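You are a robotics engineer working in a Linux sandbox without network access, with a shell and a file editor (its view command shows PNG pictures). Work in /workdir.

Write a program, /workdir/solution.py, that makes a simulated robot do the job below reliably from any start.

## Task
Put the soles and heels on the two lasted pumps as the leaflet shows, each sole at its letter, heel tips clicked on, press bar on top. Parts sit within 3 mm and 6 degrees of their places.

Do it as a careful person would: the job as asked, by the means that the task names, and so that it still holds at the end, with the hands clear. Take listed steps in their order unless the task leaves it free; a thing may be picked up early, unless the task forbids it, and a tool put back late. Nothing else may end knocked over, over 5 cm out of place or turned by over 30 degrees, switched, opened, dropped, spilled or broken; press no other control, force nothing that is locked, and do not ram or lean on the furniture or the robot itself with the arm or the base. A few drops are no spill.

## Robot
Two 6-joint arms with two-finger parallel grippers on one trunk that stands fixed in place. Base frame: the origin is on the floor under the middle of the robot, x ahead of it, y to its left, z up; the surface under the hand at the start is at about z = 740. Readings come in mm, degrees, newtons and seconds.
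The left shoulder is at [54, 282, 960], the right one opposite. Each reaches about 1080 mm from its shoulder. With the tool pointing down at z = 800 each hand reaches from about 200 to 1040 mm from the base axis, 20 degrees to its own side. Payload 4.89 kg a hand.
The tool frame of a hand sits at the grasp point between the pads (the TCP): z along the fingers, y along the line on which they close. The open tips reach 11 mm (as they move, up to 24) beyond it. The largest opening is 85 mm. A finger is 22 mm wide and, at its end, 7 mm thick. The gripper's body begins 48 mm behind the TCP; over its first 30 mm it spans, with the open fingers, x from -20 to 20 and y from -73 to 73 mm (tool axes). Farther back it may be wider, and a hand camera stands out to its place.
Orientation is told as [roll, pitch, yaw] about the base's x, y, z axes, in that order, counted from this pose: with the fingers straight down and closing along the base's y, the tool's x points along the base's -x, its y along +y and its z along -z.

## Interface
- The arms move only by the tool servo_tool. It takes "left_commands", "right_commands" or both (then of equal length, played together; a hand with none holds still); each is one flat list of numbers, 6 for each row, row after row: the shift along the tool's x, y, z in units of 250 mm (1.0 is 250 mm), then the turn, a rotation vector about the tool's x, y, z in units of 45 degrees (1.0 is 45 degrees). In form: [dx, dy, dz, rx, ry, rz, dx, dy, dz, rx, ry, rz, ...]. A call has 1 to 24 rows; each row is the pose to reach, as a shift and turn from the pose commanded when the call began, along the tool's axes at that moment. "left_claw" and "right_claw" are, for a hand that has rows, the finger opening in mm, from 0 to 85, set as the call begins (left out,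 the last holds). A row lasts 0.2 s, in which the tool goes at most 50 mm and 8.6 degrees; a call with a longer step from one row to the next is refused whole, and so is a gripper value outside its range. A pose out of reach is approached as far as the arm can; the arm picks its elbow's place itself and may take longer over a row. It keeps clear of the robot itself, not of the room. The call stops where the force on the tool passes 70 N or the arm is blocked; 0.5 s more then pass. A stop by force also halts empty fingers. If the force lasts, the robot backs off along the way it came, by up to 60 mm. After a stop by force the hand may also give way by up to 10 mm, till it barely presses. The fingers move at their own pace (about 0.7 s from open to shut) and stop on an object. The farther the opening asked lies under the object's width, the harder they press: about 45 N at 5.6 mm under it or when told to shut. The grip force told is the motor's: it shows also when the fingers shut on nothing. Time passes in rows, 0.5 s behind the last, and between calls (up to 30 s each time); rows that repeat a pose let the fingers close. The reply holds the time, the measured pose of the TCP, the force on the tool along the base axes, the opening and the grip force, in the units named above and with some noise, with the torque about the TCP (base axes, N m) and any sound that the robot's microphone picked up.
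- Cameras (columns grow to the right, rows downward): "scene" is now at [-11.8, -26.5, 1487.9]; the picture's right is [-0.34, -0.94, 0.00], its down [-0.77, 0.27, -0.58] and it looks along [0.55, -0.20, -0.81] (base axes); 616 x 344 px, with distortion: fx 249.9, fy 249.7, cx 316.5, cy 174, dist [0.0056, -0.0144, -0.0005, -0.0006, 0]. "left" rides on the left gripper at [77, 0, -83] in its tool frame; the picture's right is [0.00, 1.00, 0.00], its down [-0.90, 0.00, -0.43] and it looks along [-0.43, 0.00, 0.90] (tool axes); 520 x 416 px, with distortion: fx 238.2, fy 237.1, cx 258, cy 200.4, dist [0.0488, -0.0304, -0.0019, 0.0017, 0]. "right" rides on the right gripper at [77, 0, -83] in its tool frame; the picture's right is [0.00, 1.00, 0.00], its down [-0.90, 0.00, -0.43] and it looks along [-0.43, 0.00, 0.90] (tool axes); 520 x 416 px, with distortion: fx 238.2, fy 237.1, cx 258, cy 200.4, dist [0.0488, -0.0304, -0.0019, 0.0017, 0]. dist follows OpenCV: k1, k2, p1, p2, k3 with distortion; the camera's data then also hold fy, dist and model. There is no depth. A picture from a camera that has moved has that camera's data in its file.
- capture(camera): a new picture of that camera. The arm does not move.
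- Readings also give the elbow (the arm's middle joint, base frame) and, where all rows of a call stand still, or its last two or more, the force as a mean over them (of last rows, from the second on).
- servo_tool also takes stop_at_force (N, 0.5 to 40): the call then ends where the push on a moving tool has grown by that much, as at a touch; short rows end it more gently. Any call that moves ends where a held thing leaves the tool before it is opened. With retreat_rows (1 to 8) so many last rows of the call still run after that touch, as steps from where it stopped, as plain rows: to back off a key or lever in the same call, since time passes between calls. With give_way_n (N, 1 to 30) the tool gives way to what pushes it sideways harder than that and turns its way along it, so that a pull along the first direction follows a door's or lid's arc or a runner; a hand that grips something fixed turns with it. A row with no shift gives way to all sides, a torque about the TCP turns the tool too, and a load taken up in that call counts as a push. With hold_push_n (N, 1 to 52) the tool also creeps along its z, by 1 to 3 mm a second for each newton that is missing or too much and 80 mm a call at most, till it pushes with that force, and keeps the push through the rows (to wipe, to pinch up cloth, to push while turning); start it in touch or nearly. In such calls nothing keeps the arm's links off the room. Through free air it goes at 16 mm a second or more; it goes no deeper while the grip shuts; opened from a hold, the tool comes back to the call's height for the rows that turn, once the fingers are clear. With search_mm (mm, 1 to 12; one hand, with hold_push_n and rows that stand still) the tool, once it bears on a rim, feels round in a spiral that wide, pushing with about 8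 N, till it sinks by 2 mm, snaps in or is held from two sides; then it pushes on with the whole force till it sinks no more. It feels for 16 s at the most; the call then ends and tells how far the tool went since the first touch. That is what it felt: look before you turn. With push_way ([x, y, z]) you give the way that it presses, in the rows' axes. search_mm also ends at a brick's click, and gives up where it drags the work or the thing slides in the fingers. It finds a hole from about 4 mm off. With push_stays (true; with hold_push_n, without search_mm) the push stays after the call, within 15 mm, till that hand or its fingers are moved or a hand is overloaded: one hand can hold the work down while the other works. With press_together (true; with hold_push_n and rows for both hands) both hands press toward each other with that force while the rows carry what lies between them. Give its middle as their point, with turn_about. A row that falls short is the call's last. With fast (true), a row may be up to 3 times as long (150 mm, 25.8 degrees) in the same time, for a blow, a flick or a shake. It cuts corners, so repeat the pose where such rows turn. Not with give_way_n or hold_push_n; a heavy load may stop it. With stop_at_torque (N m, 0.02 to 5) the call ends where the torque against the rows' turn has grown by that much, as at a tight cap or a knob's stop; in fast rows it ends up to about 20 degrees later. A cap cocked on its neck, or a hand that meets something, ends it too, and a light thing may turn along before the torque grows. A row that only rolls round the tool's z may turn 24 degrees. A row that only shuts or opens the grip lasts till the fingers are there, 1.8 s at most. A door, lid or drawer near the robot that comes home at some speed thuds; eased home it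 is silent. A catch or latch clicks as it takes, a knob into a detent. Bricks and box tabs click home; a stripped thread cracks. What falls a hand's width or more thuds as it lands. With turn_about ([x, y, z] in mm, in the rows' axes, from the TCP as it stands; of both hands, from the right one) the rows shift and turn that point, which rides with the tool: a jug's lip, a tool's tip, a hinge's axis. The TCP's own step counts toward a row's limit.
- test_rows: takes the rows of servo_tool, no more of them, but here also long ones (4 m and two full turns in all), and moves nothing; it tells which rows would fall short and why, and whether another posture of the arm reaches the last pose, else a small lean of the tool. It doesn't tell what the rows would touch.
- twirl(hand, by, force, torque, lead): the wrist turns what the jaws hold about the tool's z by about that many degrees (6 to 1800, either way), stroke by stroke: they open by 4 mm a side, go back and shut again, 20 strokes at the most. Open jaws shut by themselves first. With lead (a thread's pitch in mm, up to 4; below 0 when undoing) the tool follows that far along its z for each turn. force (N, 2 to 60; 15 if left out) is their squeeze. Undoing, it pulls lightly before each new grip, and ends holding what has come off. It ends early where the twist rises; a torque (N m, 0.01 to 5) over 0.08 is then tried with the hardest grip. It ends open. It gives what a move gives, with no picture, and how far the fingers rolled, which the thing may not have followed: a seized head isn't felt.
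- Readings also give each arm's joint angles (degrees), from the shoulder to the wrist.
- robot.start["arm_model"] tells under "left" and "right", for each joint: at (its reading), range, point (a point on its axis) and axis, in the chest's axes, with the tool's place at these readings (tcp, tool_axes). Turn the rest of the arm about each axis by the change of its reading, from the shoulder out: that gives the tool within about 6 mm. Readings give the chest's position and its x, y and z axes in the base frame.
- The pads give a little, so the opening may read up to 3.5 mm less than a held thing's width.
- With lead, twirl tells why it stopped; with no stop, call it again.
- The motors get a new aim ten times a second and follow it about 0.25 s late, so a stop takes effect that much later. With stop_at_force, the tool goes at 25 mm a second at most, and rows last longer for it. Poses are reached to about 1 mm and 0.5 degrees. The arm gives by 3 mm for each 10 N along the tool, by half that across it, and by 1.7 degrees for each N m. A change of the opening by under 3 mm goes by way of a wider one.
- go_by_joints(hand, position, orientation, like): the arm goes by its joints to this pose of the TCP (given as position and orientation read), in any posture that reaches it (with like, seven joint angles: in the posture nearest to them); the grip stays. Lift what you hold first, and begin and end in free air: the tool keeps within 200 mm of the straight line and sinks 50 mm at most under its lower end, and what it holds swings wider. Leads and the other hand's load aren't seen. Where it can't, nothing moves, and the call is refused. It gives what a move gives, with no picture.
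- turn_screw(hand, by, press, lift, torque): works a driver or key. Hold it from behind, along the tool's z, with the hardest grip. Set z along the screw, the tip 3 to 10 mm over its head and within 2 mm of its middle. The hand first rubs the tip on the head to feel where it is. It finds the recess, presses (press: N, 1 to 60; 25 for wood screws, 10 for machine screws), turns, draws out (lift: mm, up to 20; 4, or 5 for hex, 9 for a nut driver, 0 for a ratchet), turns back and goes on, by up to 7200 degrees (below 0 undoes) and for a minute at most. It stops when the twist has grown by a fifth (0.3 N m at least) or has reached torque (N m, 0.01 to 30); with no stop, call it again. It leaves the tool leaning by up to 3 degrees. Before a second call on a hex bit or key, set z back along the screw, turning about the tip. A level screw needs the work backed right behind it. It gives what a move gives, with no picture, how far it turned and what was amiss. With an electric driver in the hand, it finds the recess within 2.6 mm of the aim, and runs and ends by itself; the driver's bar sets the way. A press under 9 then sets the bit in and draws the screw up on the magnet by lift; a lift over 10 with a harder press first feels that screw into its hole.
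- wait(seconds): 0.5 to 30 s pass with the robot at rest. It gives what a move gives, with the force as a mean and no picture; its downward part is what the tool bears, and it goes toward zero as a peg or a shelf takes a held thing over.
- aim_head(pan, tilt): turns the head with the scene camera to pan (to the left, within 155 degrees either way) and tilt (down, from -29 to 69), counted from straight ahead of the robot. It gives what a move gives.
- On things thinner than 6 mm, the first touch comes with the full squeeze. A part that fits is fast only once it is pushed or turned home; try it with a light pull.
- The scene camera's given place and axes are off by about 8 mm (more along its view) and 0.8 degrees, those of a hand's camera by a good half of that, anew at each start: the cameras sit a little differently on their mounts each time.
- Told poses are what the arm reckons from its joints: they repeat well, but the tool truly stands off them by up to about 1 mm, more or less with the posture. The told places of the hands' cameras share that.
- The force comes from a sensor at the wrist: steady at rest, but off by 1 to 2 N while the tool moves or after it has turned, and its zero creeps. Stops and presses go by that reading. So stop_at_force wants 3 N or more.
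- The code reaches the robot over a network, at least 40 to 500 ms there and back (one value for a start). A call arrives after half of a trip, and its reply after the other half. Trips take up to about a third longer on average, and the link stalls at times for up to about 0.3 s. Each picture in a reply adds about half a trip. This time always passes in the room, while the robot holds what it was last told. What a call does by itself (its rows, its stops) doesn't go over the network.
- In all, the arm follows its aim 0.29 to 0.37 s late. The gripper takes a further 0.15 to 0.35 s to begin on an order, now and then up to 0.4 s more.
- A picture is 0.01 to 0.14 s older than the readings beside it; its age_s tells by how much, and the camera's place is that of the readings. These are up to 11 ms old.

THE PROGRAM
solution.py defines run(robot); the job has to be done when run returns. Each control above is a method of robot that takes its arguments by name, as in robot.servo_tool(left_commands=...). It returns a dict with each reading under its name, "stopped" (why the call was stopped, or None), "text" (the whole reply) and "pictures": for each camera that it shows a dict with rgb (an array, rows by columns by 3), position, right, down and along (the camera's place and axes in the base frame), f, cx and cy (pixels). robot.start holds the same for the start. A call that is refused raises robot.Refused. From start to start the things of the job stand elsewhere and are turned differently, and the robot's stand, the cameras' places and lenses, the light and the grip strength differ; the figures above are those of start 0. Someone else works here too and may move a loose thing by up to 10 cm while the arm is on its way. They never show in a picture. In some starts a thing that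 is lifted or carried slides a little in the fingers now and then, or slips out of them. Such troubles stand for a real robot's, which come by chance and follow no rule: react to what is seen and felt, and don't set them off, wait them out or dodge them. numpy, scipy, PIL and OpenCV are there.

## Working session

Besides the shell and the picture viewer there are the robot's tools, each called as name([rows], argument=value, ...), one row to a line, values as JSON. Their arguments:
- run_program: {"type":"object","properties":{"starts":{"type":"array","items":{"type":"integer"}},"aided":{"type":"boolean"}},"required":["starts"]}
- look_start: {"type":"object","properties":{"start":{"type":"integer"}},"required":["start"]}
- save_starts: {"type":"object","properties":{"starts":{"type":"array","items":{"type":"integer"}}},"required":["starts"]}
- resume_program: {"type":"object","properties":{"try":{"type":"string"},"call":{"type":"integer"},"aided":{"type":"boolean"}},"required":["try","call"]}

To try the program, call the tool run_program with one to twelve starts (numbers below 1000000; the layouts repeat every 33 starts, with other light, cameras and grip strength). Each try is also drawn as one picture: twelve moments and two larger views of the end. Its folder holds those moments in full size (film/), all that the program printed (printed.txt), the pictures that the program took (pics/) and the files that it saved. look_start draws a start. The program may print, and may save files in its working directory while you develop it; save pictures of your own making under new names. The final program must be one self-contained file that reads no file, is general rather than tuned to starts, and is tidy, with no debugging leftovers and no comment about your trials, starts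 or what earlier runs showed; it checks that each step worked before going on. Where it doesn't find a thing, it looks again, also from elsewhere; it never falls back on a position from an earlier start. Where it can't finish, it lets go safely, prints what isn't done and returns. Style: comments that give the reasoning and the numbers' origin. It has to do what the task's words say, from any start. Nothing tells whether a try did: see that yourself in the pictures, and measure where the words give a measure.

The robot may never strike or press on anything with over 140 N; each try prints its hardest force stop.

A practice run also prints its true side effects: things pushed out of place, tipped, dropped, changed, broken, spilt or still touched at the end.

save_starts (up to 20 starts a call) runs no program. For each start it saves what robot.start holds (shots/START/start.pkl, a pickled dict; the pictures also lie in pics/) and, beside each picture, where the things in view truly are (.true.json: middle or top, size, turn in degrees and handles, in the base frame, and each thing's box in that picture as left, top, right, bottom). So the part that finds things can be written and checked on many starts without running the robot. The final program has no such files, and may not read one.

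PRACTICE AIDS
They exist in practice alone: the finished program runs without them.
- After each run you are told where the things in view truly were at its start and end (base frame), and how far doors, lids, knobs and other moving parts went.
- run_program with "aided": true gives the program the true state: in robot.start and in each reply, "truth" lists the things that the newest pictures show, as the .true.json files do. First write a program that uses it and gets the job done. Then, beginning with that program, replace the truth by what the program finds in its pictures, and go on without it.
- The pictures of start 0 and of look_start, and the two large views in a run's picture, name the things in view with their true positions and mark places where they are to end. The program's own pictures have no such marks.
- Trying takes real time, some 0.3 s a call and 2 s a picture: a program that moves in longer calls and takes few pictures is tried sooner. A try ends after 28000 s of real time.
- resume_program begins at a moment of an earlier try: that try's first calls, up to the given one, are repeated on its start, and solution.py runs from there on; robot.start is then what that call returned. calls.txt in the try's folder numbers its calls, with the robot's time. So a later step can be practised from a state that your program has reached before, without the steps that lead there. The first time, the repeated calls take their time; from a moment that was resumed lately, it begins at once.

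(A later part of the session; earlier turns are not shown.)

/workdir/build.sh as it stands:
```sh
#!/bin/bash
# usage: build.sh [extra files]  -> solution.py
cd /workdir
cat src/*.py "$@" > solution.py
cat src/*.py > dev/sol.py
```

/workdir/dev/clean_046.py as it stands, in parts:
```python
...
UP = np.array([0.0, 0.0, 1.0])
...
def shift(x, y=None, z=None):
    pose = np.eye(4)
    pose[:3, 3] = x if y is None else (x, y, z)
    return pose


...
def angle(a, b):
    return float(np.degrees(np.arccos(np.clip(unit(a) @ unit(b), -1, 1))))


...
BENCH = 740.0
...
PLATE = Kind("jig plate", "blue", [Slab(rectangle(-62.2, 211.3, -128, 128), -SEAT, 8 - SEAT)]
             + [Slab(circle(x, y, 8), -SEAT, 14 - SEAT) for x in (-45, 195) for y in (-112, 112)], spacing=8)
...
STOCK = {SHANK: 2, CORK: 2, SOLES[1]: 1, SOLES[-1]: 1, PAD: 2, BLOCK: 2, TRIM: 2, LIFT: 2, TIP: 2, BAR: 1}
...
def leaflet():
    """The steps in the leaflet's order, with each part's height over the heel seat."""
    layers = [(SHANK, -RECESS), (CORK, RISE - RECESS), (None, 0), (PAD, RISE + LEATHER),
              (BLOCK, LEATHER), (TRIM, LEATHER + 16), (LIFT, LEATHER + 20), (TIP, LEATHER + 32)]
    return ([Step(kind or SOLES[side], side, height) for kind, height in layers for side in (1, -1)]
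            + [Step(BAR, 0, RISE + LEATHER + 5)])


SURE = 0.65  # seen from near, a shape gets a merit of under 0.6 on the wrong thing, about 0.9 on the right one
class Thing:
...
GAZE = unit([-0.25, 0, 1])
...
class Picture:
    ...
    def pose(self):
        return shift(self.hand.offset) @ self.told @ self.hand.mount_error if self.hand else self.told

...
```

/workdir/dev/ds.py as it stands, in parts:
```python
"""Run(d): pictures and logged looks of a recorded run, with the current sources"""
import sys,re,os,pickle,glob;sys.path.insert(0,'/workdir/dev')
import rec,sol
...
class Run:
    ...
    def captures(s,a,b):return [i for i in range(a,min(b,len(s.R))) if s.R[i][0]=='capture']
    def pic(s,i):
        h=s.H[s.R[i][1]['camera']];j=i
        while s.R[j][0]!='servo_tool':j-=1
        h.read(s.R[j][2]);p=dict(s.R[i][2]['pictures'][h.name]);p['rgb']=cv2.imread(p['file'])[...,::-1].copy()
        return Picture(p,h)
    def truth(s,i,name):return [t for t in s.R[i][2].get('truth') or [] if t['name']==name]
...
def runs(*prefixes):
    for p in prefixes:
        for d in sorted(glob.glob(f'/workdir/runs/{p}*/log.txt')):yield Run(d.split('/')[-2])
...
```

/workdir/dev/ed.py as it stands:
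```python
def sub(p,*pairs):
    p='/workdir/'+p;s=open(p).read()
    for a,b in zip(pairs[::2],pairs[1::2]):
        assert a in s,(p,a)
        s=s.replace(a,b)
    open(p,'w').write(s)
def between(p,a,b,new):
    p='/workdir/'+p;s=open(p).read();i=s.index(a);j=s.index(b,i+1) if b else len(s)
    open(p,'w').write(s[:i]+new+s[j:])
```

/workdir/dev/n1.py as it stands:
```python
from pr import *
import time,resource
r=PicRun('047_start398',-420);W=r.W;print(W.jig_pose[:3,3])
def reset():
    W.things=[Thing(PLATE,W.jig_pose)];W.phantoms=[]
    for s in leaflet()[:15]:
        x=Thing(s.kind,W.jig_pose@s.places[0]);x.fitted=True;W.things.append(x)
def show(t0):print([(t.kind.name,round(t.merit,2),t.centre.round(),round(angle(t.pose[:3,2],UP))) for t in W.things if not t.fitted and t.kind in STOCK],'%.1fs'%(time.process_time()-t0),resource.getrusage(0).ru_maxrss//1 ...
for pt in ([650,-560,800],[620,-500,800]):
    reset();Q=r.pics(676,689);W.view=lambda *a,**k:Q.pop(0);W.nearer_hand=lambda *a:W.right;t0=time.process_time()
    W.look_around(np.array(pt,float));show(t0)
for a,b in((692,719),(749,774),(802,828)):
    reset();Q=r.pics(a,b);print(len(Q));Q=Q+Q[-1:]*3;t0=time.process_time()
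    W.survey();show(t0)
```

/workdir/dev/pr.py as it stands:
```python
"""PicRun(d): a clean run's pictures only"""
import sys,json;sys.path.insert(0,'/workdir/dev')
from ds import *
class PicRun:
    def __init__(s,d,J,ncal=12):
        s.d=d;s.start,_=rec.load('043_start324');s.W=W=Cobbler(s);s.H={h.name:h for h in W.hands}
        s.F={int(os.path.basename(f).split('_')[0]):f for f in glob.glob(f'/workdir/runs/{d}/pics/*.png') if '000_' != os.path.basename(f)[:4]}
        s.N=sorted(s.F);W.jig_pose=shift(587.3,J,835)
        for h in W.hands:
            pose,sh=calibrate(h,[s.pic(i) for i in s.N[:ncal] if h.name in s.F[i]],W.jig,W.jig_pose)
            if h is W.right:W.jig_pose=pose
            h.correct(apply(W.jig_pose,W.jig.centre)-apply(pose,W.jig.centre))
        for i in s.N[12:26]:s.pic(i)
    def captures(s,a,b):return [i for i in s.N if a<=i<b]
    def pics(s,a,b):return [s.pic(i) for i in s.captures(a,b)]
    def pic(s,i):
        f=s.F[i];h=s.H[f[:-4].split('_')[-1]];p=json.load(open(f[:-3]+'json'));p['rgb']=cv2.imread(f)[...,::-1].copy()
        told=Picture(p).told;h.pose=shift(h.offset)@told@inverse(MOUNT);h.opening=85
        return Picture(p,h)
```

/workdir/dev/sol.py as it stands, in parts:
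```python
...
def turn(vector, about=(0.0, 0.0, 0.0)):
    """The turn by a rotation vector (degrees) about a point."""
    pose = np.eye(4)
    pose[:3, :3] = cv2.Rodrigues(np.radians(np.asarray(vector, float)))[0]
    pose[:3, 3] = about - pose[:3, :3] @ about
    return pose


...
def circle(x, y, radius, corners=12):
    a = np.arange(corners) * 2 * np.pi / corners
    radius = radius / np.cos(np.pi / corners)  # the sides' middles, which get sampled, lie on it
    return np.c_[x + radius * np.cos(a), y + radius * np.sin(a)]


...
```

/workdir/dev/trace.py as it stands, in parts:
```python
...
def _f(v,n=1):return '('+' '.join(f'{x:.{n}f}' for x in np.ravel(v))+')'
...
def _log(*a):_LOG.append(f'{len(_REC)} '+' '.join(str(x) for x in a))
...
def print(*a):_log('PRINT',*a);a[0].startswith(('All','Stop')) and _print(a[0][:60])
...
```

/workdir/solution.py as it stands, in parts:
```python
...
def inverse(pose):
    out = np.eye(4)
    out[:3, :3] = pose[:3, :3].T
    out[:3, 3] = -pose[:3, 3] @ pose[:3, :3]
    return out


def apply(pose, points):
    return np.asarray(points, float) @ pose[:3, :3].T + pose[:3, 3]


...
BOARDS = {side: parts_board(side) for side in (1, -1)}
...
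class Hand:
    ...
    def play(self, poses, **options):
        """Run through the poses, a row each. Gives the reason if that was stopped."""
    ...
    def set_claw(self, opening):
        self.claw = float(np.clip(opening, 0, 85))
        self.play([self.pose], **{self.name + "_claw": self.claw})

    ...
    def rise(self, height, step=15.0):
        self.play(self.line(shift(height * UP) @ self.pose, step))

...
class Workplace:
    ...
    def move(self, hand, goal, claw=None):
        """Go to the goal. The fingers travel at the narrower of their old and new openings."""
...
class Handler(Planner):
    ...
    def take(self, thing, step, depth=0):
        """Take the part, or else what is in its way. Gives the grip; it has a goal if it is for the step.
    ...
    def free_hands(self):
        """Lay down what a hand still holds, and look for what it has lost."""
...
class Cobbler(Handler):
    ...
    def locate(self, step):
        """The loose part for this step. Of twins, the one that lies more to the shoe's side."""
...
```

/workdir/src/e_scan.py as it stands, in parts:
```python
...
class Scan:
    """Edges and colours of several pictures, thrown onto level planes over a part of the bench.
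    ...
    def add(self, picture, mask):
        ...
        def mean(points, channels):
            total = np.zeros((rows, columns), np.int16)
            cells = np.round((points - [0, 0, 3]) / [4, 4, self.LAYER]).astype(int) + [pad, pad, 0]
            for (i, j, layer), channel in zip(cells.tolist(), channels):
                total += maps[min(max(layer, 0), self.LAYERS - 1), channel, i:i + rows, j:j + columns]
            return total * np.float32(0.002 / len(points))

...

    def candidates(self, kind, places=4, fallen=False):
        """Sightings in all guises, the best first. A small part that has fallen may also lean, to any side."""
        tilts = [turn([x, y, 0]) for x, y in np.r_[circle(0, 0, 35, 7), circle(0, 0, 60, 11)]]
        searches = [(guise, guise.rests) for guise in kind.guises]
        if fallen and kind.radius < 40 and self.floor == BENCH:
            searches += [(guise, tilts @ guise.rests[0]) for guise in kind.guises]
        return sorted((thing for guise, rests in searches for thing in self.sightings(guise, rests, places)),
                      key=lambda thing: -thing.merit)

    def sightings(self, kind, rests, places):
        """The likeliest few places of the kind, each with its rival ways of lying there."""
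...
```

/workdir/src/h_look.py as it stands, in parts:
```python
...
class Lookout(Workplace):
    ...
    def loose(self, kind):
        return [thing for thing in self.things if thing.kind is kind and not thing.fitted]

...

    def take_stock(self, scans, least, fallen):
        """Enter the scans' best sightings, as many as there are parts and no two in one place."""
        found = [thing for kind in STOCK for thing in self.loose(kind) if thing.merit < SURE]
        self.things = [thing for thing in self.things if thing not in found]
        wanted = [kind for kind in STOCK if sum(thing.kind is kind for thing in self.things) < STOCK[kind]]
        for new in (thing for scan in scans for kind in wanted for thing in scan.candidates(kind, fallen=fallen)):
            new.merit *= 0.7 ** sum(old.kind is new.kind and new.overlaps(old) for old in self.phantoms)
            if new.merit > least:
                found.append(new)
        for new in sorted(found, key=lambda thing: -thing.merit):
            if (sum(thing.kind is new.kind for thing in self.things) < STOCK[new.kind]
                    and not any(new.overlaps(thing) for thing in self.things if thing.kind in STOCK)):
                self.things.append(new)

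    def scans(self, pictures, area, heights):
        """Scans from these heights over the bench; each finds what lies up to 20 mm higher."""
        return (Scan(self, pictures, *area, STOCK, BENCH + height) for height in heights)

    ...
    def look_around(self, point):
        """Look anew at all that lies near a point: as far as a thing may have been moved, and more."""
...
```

```bash
cd /workdir; python - <<'E'
import sys;sys.path.insert(0,'dev')
from ed import *
sub('src/h_look.py','''    def take_stock(self, scans, least, fallen):''','''    def wanted(self):
        """The kinds of which not all parts are accounted for."""
        return [kind for kind, count in STOCK.items()
                if sum(thing.kind is kind and (thing.fitted or thing.merit >= SURE) for thing in self.things) < count]

    def take_stock(self, scans, least, fallen):''',
'''        wanted = [kind for kind in STOCK if sum(thing.kind is kind for thing in self.things) < STOCK[kind]]
        for new in (thing for scan in scans for kind in wanted for thing in scan.candidates(kind, fallen=fallen)):''',
'''        for new in (thing for scan in scans for kind in self.wanted() for thing in scan.candidates(kind, 4, fallen)):''',
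'Scan(self, pictures, *area, STOCK, BENCH + height)','Scan(self, pictures, *area, self.wanted(), BENCH + height)')
sub('src/e_scan.py','def candidates(self, kind, places=4, fallen=False):','def candidates(self, kind, places, fallen=False):')
E
grep -n "candidates(" src/*.py; ./build.sh; cp dev/clean_046.py dev/sol_old.py
cat > dev/n2.py <<'E'
import sys;sys.path.insert(0,'/workdir/dev')
if sys.argv[1]=='old':import sol_old;sys.modules['sol']=sol_old
from ds import *
import time,resource
for r in runs(*sys.argv[2:]):
    W=r.W;steps=leaflet();names=[s.name for s in steps];i=0;seen=set();prev=0
    for l in r.log:
        w=l.split()
        if len(w)<2 or not w[0].isdigit():continue
        n=int(w[0])
        if w[1]=='STEP':i=names.index(' '.join(w[2:-1]))
        if w[1]=='around':
            C=r.captures(prev,n);k=steps[i].kind
            if len(C) in(3,6):
                W.things=[Thing(PLATE,W.jig_pose)];W.phantoms=[]
                for s in steps[:i]:
                    x=Thing(s.kind,W.jig_pose@s.places[0]);x.fitted=True;W.things.append(x)
                for s in steps[i:]:
                    if s.kind is not k:W.things.append(Thing(s.kind,shift(5000,0,0)))
                Q=[r.pic(c) for c in C]
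                A=sum(np.eye(3)-np.outer(g,g) for g in [p.tool[:3,:3]@GAZE for p in Q[:3]]);b=sum((np.eye(3)-np.outer(g,g))@p.pose[:3,3] for p in Q[:3] for g in [p.tool[:3,:3]@GAZE])
                pt=np.mean([p.pose[:3,3]+g*(740-p.pose[2,3])/g[2] for p in Q[:3] for g in [p.tool[:3,:3]@GAZE]],0)
                T={tuple(np.round(t['centre'])):t for c in C for t in r.truth(c,k.name)}
                T=[np.array(c) for c in T if np.linalg.norm((c-pt)[:2])<250 and not any(np.linalg.norm(x.centre-c)<8 for x in W.things if x.kind is k)]
                key=(k.name,tuple(sorted(tuple((c/10).round()) for c in T)))
                if key not in seen and k.radius<40:
                    seen.add(key);Q=Q+Q;W.view=lambda *a,**kw:Q.pop(0);W.nearer_hand=lambda *a:W.right;t0=time.process_time()
                    W.look_around(pt);F=W.loose(k)
                    print(r.d[:3],r.d[-3:],n,k.name,'|',*[f"{t.merit:.2f} t{angle(t.pose[:3,2],UP):.0f} z{t.centre[2]:.0f} e{min([np.linalg.norm(t.centre-c) for c in T]+[999]):.0f} |" for t in F],
                          *['MISS%s'%(c-W.jig_pose[:3,3]*[1,1,0]).round() for c in T if all(np.linalg.norm(t.centre-c)>8 for t in F)],'%.0fs'%(time.process_time()-t0),flush=True)
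        if w[1] not in('PRINT',):prev=n
E
cd dev; (OMP_NUM_THREADS=1 timeout 570 python n2.py new 032 036 > /tmp/n2_new.txt 2>&1 &) ; OMP_NUM_THREADS=1 timeout 560 python n2.py old 032 036 > /tmp/n2_old.txt 2>&1; sleep 120; paste /tmp/n2_new.txt <(cut -d'|' -f2- /tmp/n2_old.txt) | column -t -s$'\t'
```

```text
src/e_scan.py:140:    def candidates(self, kind, places, fallen=False):
src/h_look.py:51:        for new in (thing for scan in scans for kind in self.wanted() for thing in scan.candidates(kind, 4, fallen)):
src/h_look.py:81:                            for thing in scan.candidates(board, 2)
src/h_look.py:120:            found = [new for new in scan.candidates(kind, 2) + [expected]
bash: column: command not found
```

```bash
cd /workdir; paste /tmp/n2_new.txt <(cut -d'|' -f2- /tmp/n2_old.txt) | sed 's/\t/   OLD:/'; pgrep -f n2.py
```

```text
032 332 222 cork filler | 0.98 t2 z742 e1 | 2s   OLD: 0.94 t1 z741 e1 | 1s
032 332 258 cork filler | 0.91 t1 z741 e1 | 2s   OLD: 0.90 t1 z741 e1 | 1s
032 332 460 grip pad | 0.89 t1 z756 e1 | 0.64 t7 z760 e89 | 3s   OLD: 0.89 t1 z756 e1 | 0.64 t7 z760 e89 | 1s
032 332 587 heel block | 0.84 t11 z760 e1 | 4s   OLD: 0.84 t11 z760 e1 | 1s
032 332 646 heel trim | 0.93 t1 z742 e0 | 5s   OLD: 0.93 t1 z742 e0 | 4s
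032 332 712 heel trim | 0.84 t2 z748 e1 | 5s   OLD: 0.84 t2 z748 e1 | 3s
032 332 880 heel tip | 0.73 t161 z754 e999 | 9s   OLD: 0.72 t161 z754 e999 | 6s
032 334 267 cork filler | 0.94 t1 z742 e2 | 0.55 t72 z763 e25 | 2s   OLD: 0.94 t1 z742 e2 | 1s
032 334 608 heel trim | 0.95 t1 z747 e1 | 0.66 t17 z846 e158 | 5s   OLD: 0.95 t1 z747 e1 | 0.66 t17 z846 e158 | 4s
032 334 706 heel lift | 0.95 t0 z746 e1 | 5s   OLD: 0.95 t0 z746 e1 | 1s
032 334 804 heel tip | 0.89 t14 z755 e2 | 9s   OLD: 0.72 t5 z751 e4 | 7s
032 335 229 cork filler | 0.95 t1 z742 e1 | 2s   OLD: 0.95 t1 z742 e1 | 1s
032 335 313 cork filler | 3s   OLD: 3s
032 335 617 heel block | 0.89 t0 z748 e1 | 5s   OLD: 0.89 t0 z748 e1 | 3s
032 335 629 heel block | 0.92 t1 z747 e1 | 4s   OLD: 0.92 t1 z747 e1 | 1s
032 335 765 heel lift | 0.93 t1 z752 e0 | 6s   OLD: 0.93 t1 z752 e0 | 1s
032 335 855 heel tip | 0.96 t0 z750 e1 | 9s   OLD: 0.96 t0 z750 e1 | 6s
032 336 377 cork filler | 0.92 t24 z848 e1 | 4s   OLD: 0.92 t24 z848 e1 | 3s
032 336 641 grip pad | 0.95 t15 z877 e1 | 4s   OLD: 0.95 t15 z877 e1 | 3s
032 336 812 heel trim | 0.58 t3 z760 e4 | 3s   OLD: 0.50 t3 z750 e8 | MISS[  13. -359.  756.] 1s
032 336 863 heel lift | 0.94 t0 z752 e1 | 7s   OLD: 0.94 t0 z752 e1 | 1s
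032 336 952 heel tip | 0.88 t1 z754 e0 | 8s   OLD: 0.88 t1 z754 e0 | 6s
032 337 382 cork filler | 0.98 t1 z750 e1 | 0.78 t28 z761 e10 | 4s   OLD: 0.98 t1 z750 e1 | 4s
032 337 470 cork filler | 0.96 t1 z751 e1 | 0.55 t64 z770 e20 | 5s   OLD: 0.96 t1 z751 e1 | 4s
032 338 234 cork filler | 0.91 t3 z742 e1 | 0.55 t50 z754 e14 | 3s   OLD: 0.91 t3 z742 e1 | 1s
032 338 317 cork filler | 0.51 t29 z836 e350 | MISS[ 117. -268.  752.] 6s   OLD: 0.51 t29 z836 e350 | MISS[ 117. -268.  752.] 4s
032 338 335 cork filler | 5s   OLD: 4s
032 338 453 cork filler | 0.97 t1 z742 e1 | 4s   OLD: 0.97 t1 z742 e1 | 1s
032 338 619 grip pad | 0.93 t2 z745 e3 | 0.69 t4 z758 e144 | 3s   OLD: 0.92 t2 z747 e1 | 0.69 t4 z758 e144 | 1s
032 338 643 grip pad | 0.96 t1 z748 e1 | 0.66 t7 z757 e245 | 4s   OLD: 0.95 t0 z747 e1 | 0.66 t7 z757 e245 | 1s
032 338 948 heel trim | 0.87 t0 z748 e0 | 8s   OLD: 0.87 t0 z748 e0 | 4s
032 338 1136 heel tip | 0.88 t178 z744 e0 | 9s   OLD: 0.88 t178 z744 e0 | 7s
032 339 592 grip pad | 0.85 t4 z876 e2 | 0.65 t23 z849 e257 | 4s   OLD: 0.85 t4 z876 e2 | 0.65 t23 z849 e257 | 5s
032 339 604 grip pad | 0.88 t2 z755 e1 | 0.57 t20 z755 e79 | MISS[156.  59. 878.] 3s   OLD: 0.87 t3 z755 e1 | 0.57 t20 z755 e79 | MISS[156.  59. 878.] 1s
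032 339 1753 grip pad | 0.90 t2 z742 e1 | 0.55 t54 z756 e16 | 2s   OLD: 0.90 t2 z742 e1 | 1s
036 325 493 grip pad | 0.86 t6 z751 e1 | 5s   OLD: 0.86 t6 z751 e1 | 4s
036 325 586 heel block | 0.95 t0 z748 e1 | 5s   OLD: 0.95 t0 z747 e1 | 2s
036 325 619 heel block | 0.97 t0 z759 e1 | 6s   OLD: 0.97 t0 z759 e1 | 4s
036 325 773 heel trim | 0.94 t11 z747 e1 | 7s   OLD: 0.92 t11 z747 e1 | 5s
036 325 891 heel lift | 0.97 t1 z865 e1 | 11s   OLD: 0.97 t1 z865 e1 | 9s
036 325 936 heel lift | 0.54 t63 z777 e999 | 9s   OLD: 2s
036 326 250 cork filler | 0.65 t2 z752 e1 | 4s   OLD: 0.65 t2 z752 e1 | 4s
036 327 222 cork filler | 0.89 t7 z749 e1 | 6s   OLD: 0.89 t7 z749 e1 | 4s
036 327 246 cork filler | 0.95 t1 z742 e1 | 3s   OLD: 0.95 t1 z742 e1 | 1s
036 327 417 grip pad | 0.95 t2 z878 e1 | 5s   OLD: 0.95 t2 z878 e1 | 4s
036 327 539 heel block | 0.94 t5 z757 e1 | MISS[-172. -114.  748.] 10s   OLD: 0.94 t5 z757 e1 | MISS[-172. -114.  748.] 4s
036 327 746 heel tip | 0.88 t6 z752 e2 | 11s   OLD: 0.88 t6 z752 e2 | 7s
036 328 506 heel block | 0.87 t0 z748 e1 | 6s   OLD: 0.87 t0 z748 e1 | 2s
036 328 571 heel trim | 0.91 t1 z748 e0 | 6s   OLD: 0.91 t1 z748 e0 | 4s
036 328 606 heel trim | 0.92 t61 z767 e238 | 0.89 t2 z747 e1 | 6s   OLD: 0.89 t1 z747 e1 | 0.61 t6 z754 e205 | 1s
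036 328 709 heel lift | 0.96 t170 z750 e0 | 11s   OLD: 0.96 t170 z750 e0 | 6s
036 328 789 heel lift | 0.95 t1 z746 e1 | 13s   OLD: 0.95 t1 z746 e1 | 10s
036 328 850 heel tip | 0.93 t1 z749 e1 | 12s   OLD: 0.93 t1 z749 e1 | 8s
036 330 453 heel block | 0.88 t168 z754 e1 | 9s   OLD: 0.88 t168 z754 e1 | 4s
036 330 547 heel block | 0.88 t1 z754 e1 | 9s   OLD: 0.88 t1 z754 e1 | 8s
036 330 666 heel lift | 0.97 t180 z752 e1 | 12s   OLD: 0.97 t180 z752 e1 | 8s
036 330 745 heel lift | 0.95 t7 z750 e1 | 15s   OLD: 0.95 t7 z750 e1 | 9s
036 331 213 cork filler | 0.91 t11 z869 e1 | 6s   OLD: 0.91 t11 z869 e1 | 5s
036 331 303 cork filler | 0.73 t16 z747 e1 | 8s   OLD: 0.73 t16 z747 e1 | 5s
036 331 551 grip pad | 0.91 t1 z877 e1 | 5s   OLD: 0.91 t1 z877 e1 | 4s
036 337 294 cork filler | 0.96 t0 z751 e1 | 0.53 t44 z767 e16 | 5s   OLD: 0.96 t0 z751 e1 | 4s
036 337 925 heel block | 0.87 t22 z757 e1 | 5s   OLD: 0.87 t22 z757 e1 | 1s
036 337 1005 heel trim | 0.92 t13 z753 e1 | 4s   OLD: 0.92 t13 z753 e1 | 1s
036 339 296 cork filler | 0.94 t5 z872 e1 | 5s   OLD: 0.94 t5 z872 e1 | 6s
```

```bash
cd /workdir; python - <<'E'
import sys;sys.path.insert(0,'dev')
from ed import *
between('src/e_scan.py','    def candidates(','    def sightings(','''    def candidates(self, kind, places, fallen=False):
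        """Sightings in all guises, the best first.

        A small part that has fallen may also lean, to any side. That is rare, so it counts for less.
        """
        found = [thing for guise in kind.guises for thing in self.sightings(guise, guise.rests, places)]
        if fallen and kind.radius < 40 and self.floor == BENCH:
            tilts = [turn([x, y, 0]) for x, y in np.r_[circle(0, 0, 35, 7), circle(0, 0, 60, 11)]]
            found += [Thing(guise, thing.pose, 0.8 * thing.merit) for guise in kind.guises
                      for thing in self.sightings(guise, tilts @ guise.rests[0], places)]
        return sorted(found, key=lambda thing: -thing.merit)

''')
E
sed -n 70,90p dev/trace.py; cat src/g_world.py | sed -n 1,179p
```

```text
    except Exception:
        _LOG.append(_tb.format_exc());_print("CRASH",_tb.format_exc()[-300:])
    finally:
        open('log.txt','w').write('\n'.join(_LOG)+'\n')
        if 'replay' not in type(robot).__dict__:_pk.dump((robot.start,_REC),open('rec.pkl','wb'))
_ov=oversize;_gr=grain_of
def oversize(k,T,p):
    r=_ov(k,T,p);_log(' FACE oversize %.2f'%r,p[0].hand.name,'H%.0f'%(p[0].pose[2,3]-T[2,3]),_tr(k,T));return r
def grain_of(k,T,p):
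    r=_gr(k,T,p);o=_W[0].grains.get(k)
    if k is not TRIM:_log(' FACE' if len(p)>4 else '  ref',k.name,'now %.2f'%r.agreement,'ref %.2f direct %.2f'%(o.agreement,correlation(o.pattern,r.pattern)) if o else '',p[0].hand.name,'H%.0f'%(p[0].pose[2,3]-T[2,3]),_tr(k,T))
    return r
_wrap(Cobbler,'lies_on_back',lambda r,m,W,t:_log(' VERDICT',r,_t(t)))
# ------------------------------------------------------------------------------------------------
# The workplace: what stands where, and how the hands get about in it
# ------------------------------------------------------------------------------------------------

class Setback(Exception):
    """A step did not work out; the caller looks again and tries anew."""


class Workplace:
    def __init__(self, robot):
        self.robot = robot
        self.events = []        # sounds and reasons for stops since the fingers last closed on a part
        self.hands = [Hand(robot, name, self.events) for name in ("right", "left")]
        self.right = self.hands[0]  # the jig stands to its side: only this hand reaches all of it
        self.jig, self.jig_pose = Jig(), None
        self.things = []
        self.phantoms = []      # sightings that a closer look did not bear out
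        self.doubted = []       # poses of parts that the last look before gripping did not bear out
        self.failed_grips = []
        self.laid_down = []     # parts, as they were laid down on the bench or were meant to be
        self.grains = {}        # of the thin parts' upper faces, by kind
        self.random = np.random.default_rng(0)

    def other(self, hand):
        return self.hands[hand is self.right]

    def noticed(self, *words):
        return any(word in event for word in words for event in self.events)

    def distance(self, points, without=None, reach=30):
        """Distance of points from everything known; exact up to `reach`."""
        shape, points = points.shape[:-1], points.reshape(-1, 3)
        local = apply(inverse(self.jig_pose), points)
        out = np.minimum(self.jig.room_distance(local), points[:, 2] - BENCH)
        low = np.flatnonzero(local[:, 2] < POST_TOP + 10 + reach)
        if len(low):
            points, local = points[low], local[low]
            near = (np.abs(local[:, 0] - 95) < 125 + reach) & (np.abs(local[:, 1]) < 120 + reach)
            out[low[near]] = np.minimum(out[low[near]], self.jig.distance(local[near]))
            first, last = points.min(0) - reach, points.max(0) + reach
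            for thing in self.things:
                if thing is not without and np.all(thing.low < last) and np.all(thing.high > first):
                    near = thing.encloses(points, reach)
                    if near.any():
                        out[low[near]] = np.minimum(out[low[near]], thing.distance(points[near], reach))
        return out.reshape(shape)

    def link_room(self, hand, poses):
        """How much room the links have, beyond 10 mm for the roughness of their model."""
        balls, _, leeway = hand.posture(poses)
        other = self.other(hand)
        parked = self.rest_pose(other)
        others = np.vstack([other.posture(parked)[0], apply(parked, [0, 0, -60]), other.base])
        apart = np.linalg.norm(balls[..., None, :] - others, axis=-1) - np.r_[other.BALL_RADII + 50, 160, 200]
        neck = np.hypot(balls[..., 0], balls[..., 1]) - 35
        deck = join_distances(balls[..., 0] - 170, balls[..., 2] - 798)  # the arms stand on it
        room = (np.min([self.distance(balls, reach=90), apart.min(-1), neck, deck], 0) - hand.BALL_RADII - 10).min(-1)
        return np.where(leeway > 0, room, np.minimum(room, leeway))

    def arm_room(self, hand, poses):
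        """The same for choosing where to go, which also leaves out what the arm has failed to reach."""
        room = self.link_room(hand, poses)
        for wrist in hand.shunned:
            room[np.linalg.norm(poses[:, :3, 3] - WRIST_TO_TCP * poses[:, :3, 2] - wrist, axis=1) < 60] = -1
        return room

    def room(self, poses, points, without=None):
        """For each pose of the tool, how much room these points of it have."""
        return self.distance(apply_each(poses, points), without).min(1)

    def clearance(self, hand, poses, openings=()):
        poses = np.reshape(poses, (-1, 4, 4))
        points = [part for opening in (hand.opening, *openings)
                  for part in (finger_points(opening)[::2], body_points(opening))]
        if hand.grip:
            points.append(apply(inverse(hand.grip.tool), hand.grip.kind.skin))
        return np.minimum(self.link_room(hand, poses), self.room(poses, np.vstack(points)))

    def stations(self, hand, pose):
        """Poses by which to leave or near this one: over it, nearer to the robot, back along the tool, or farther."""
        place, pointing = pose[:3, 3], pose[:3, 2]
        roll = np.clip(hand.posture(pose)[1], 1 - ROLL_LIMIT, ROLL_LIMIT - 1)
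        middle = np.array([450.0, self.jig_pose[1, 3] / 2 + hand.side * 170, 1080.0])
        stations = [(np.r_[place[:2], max(place[2], height)] * (1 - pull) + middle * pull, pull) for height, pull in
                    ((0, 0), (880, 0), (970, 0), (880, 0.25), (1020, 0.1), (900, 0.6), (0, 1))]
        stations += [(place - 150 * pointing, 0), (place + [-130, 0, 40], 0), (place + [80, 0, 70], 0.3)]
        return [hand.with_roll(position, pointing * (1 - pull) - UP * pull, roll) for position, pull in stations]

    def route(self, hand, goal):
        """Rows to the goal that keep 15 mm from everything; less only near an end that has less itself."""
        ends = np.array([hand.pose, goal])
        at_ends, (outward, inward) = self.clearance(hand, ends), (self.stations(hand, end) for end in ends)
        best = -8, None
        for i, j in sorted(itertools.product(range(len(outward)), repeat=2), key=sum):
            stations = [hand.pose, outward[i], inward[j], goal]
            legs = [leg for leg in zip(stations, stations[1:]) if max(gap(*leg)) > 0.01]
            poses = np.array([goal] + [pose for leg in legs for pose in hand.sweep(*leg, step=16)])
            away = np.linalg.norm(poses[:, None, :3, 3] - ends[:, :3, 3], axis=-1)
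            wanted, room = np.minimum((at_ends - 2 + 0.1 * away).min(1), 15), self.clearance(hand, poses)
            if (room - wanted).min() > best[0] and np.all(room > np.minimum(wanted - 3, 1)):
                best = (room - wanted).min(), legs
            if best[0] >= 0:
                break
        if best[1] is None:
            raise Setback("no clear way for the %s hand" % hand.name)
        return [pose for leg in best[1] for pose in hand.sweep(*leg)]

    def move(self, hand, goal, claw=None):
        """Go to the goal. The fingers travel at the narrower of their old and new openings."""
        if claw is not None and claw < hand.claw:
            hand.set_claw(claw)
        stopped = hand.play(self.route(hand, goal) + [goal])
        if not stopped and 3 < max(gap(hand.pose, goal)) < 12:  # a long way magnifies the error of the tool's angles
            stopped = hand.play(hand.line(goal) + [goal])
        if stopped or max(gap(hand.pose, goal)) > 5:
            if not stopped or "left the tool" not in stopped:
                hand.shunned.append(apply(goal, -WRIST_TO_TCP * UP))
            raise Setback("the %s hand did not get there: %s" % (hand.name, stopped or "it fell short"))
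        if claw is not None and claw > hand.claw:
            hand.set_claw(claw)

    def rest_pose(self, hand):
        """Out of the other hand's way and, on the right, with the wrist well off the wall."""
        y = 600 if hand.side > 0 else max(-520, self.jig_pose[1, 3] - 220)
        return shift(380, y, 1120) @ DOWN

    def use(self, hand):
        other = self.other(hand)
        if gap(other.pose, self.rest_pose(other))[0] > 40:
            self.move(other, self.rest_pose(other))

    def viewpoint(self, hand, points, distance, used=(), slant=20, roll=None, margin=15):
        """The best pose of the tool for seeing the points, and what speaks against it.

        The view should be no more than `slant` off the vertical, and 35 degrees from those in `used`:
        across a long thing, since its edges look the same from anywhere along them.
        """
        target = points.mean(0)
        _, sizes, axes = np.linalg.svd(points - target, full_matrices=False)
        crosswise = np.eye(3) - np.outer(axes[0], axes[0]) * (1 - sizes[1] / sizes[0])
        stretch = np.repeat([1.0, 1.25, 1.6, 2.1], len(VIEWS))
        poses = np.tile(VIEWS, (4, 1, 1))
        back = -poses[:, :3, :3] @ GAZE
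        eyes = target + back * stretch[:, None] * distance
        poses[:, :3, 3] = eyes - poses[:, :3, :3] @ MOUNT[:3, 3]
        fingertips = np.array([[0, side * 50, finger_reach(85 * abs(side))] for side in (-1, 0, 1)])
        fit_for_use = np.minimum(self.arm_room(hand, poses), self.room(poses, fingertips)) > margin
        poses, back, eyes, stretch = (a[fit_for_use] for a in (poses, back, eyes, stretch))
        points = thinned(points, 10)
        seen = np.einsum("npi,nij->npj", points - eyes[:, None], poses[:, :3, :3] @ MOUNT[:3, :3])
        across, down = np.abs(seen[..., 0]) / seen[..., 2], seen[..., 1] / seen[..., 2]
        shown = (across < 0.95) & (down > -0.75) & (down < np.where(across < 0.25, 0.6, 0.2))  # past the fingers
        rays = points[:, None] + unit(eyes[:, None] - points)[:, :, None] * np.arange(30, 180, 18)[:, None]
        rays = apply(inverse(self.jig_pose), rays)
        shown &= np.minimum(self.jig.distance(rays), self.jig.room_distance(rays)).min(-1) > 0
        cost = (np.maximum(np.degrees(np.arccos(np.clip(back[:, 2], -1, 1))) - slant, 0) + 50 * (stretch - 1)
                + 100 * (1 - shown.mean(1)))
        rolls = hand.posture(poses)[1]
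        cost += 0.05 * np.abs(rolls - hand.posture(hand.pose)[1]) if roll is None else 0.5 * np.abs(rolls - roll)
        for picture in used:
            apart = np.degrees(np.linalg.norm((back - unit(picture.pose[:3, 3] - target)) @ crosswise, axis=1))
            cost += 1.5 * np.maximum(35 - apart, 0)
        for i in np.argsort(cost)[:150]:
            if self.clearance(hand, poses[i], (0, 42, 85))[0] > margin:
                return poses[i], cost[i]
        return None, np.inf

    def view(self, hand, points, distance, **wishes):
        pose = self.viewpoint(hand, points, distance, **wishes)[0]
        if pose is None:
            raise Setback("the %s hand can't get a view" % hand.name)
        return self.view_from(hand, pose)

    def view_from(self, hand, pose):
        self.use(hand)
        self.move(hand, pose, 85)
        return hand.look()
```

```bash
cd /workdir; sed -n 138,152p src/e_scan.py; sed -n 40,66p src/h_look.py; ls runs | tail -3; ls -la dev/flip7.py 2>&1
```

```text
        return Thing(kind, pose, merit * min(0.3 + colour, 1) * np.interp(sunk, (3, 10), (1, 0.7)))

    def candidates(self, kind, places, fallen=False):
        """Sightings in all guises, the best first.

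        A small part that has fallen may also lean, to any side. That is rare, so it counts for less.
        """
        found = [thing for guise in kind.guises for thing in self.sightings(guise, guise.rests, places)]
        if fallen and kind.radius < 40 and self.floor == BENCH:
            tilts = [turn([x, y, 0]) for x, y in np.r_[circle(0, 0, 35, 7), circle(0, 0, 60, 11)]]
            found += [Thing(guise, thing.pose, 0.8 * thing.merit) for guise in kind.guises
                      for thing in self.sightings(guise, tilts @ guise.rests[0], places)]
        return sorted(found, key=lambda thing: -thing.merit)

    def sightings(self, kind, rests, places):
                   + 0.02 * np.linalg.norm(points.mean(0) - hand.base) + 3 * hand.side)

    def wanted(self):
        """The kinds of which not all parts are accounted for."""
        return [kind for kind, count in STOCK.items()
                if sum(thing.kind is kind and (thing.fitted or thing.merit >= SURE) for thing in self.things) < count]

    def take_stock(self, scans, least, fallen):
        """Enter the scans' best sightings, as many as there are parts and no two in one place."""
        found = [thing for kind in STOCK for thing in self.loose(kind) if thing.merit < SURE]
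        self.things = [thing for thing in self.things if thing not in found]
        for new in (thing for scan in scans for kind in self.wanted() for thing in scan.candidates(kind, 4, fallen)):
            new.merit *= 0.7 ** sum(old.kind is new.kind and new.overlaps(old) for old in self.phantoms)
            if new.merit > least:
                found.append(new)
        for new in sorted(found, key=lambda thing: -thing.merit):
            if (sum(thing.kind is new.kind for thing in self.things) < STOCK[new.kind]
                    and not any(new.overlaps(thing) for thing in self.things if thing.kind in STOCK)):
                self.things.append(new)

    def scans(self, pictures, area, heights):
        """Scans from these heights over the bench; each finds what lies up to 20 mm higher."""
        return (Scan(self, pictures, *area, self.wanted(), BENCH + height) for height in heights)

    def survey(self):
        """Look over the whole bench, each time from somewhat different places."""
        patch = np.array([[x, y, -SEAT] for x in (-130, 0, 130) for y in (-200, 0, 200)])
047_start398
047_start399
047_start400
ls: cannot access 'dev/flip7.py': No such file or directory
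```

```bash
cd /workdir; cat > dev/flip7.py <<'E'

# ---- dev experiment: let small parts fall at the board's tall rests, and take them up again ----
_leaf=leaflet
def leaflet():return [s for s in _leaf() if s.side==-1]
_do=Cobbler.do;_RNG=[]
Cobbler.settle=lambda *a:None
def _d(W,s):
    if s.kind.radius>40:return _do(W,s)
    if not _RNG:_RNG.append(np.random.default_rng(int(W.robot.start['pictures']['scene']['rgb'].sum())))
    r=_RNG[0];_log('STEP',s.name,round(_tm.process_time()));stage=0;n0=len(_REC)
    for _ in range(6):
        if len(_REC)-n0>130:break
        try:
            W.free_hands()
            g=W.take(W.locate(s),None)
            if g.kind is not s.kind:continue
            if stage:
                _log(' RECOVERED',s.name);W.free_hands();return
            for t in W.loose(s.kind):t.fitted=True
            board=next(t for t in W.things if t.kind is BOARDS[-1]);slab=board.kind.slabs[int(r.choice([2,2,4]))]
            p=apply(board.pose,(slab.low+slab.high)/2+r.uniform(-1,1,3)*((slab.high-slab.low)/2+14))
            h=g.hand;c=apply(h.pose@inverse(g.tool),g.kind.centre);stage=1
            W.move(h,shift(np.r_[p[:2],BENCH+r.uniform(72,100)]-c)@h.pose)
            _log(' DROPTEST',s.name,_f(apply(h.pose@inverse(g.tool),g.kind.centre),0))
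            h.play([h.pose]*3,**{h.name+'_claw':min(g.width+16,85)});h.play([h.pose]*2);h.rise(30);h.set_claw(g.width-10)
        except Setback as e:print(s.name+': '+str(e))
    _log(' GAVEUP',s.name)
Cobbler.do=_d
E
./build.sh dev/trace.py dev/flip7.py; python -c "import solution"; cd dev; OMP_NUM_THREADS=1 timeout 200 python n1.py 2>&1 | head -4
```

```text
[ 586.13 -419.87  835.5 ]
[('heel tip', np.float64(0.88), array([ 672., -638.,  794.]), 1)] 23.1s 189 MB
[('press bar', np.float64(0.89), array([ 425., -385.,  746.]), 1), ('heel tip', np.float64(0.88), array([ 672., -638.,  794.]), 1)] 27.6s 190 MB
12
```

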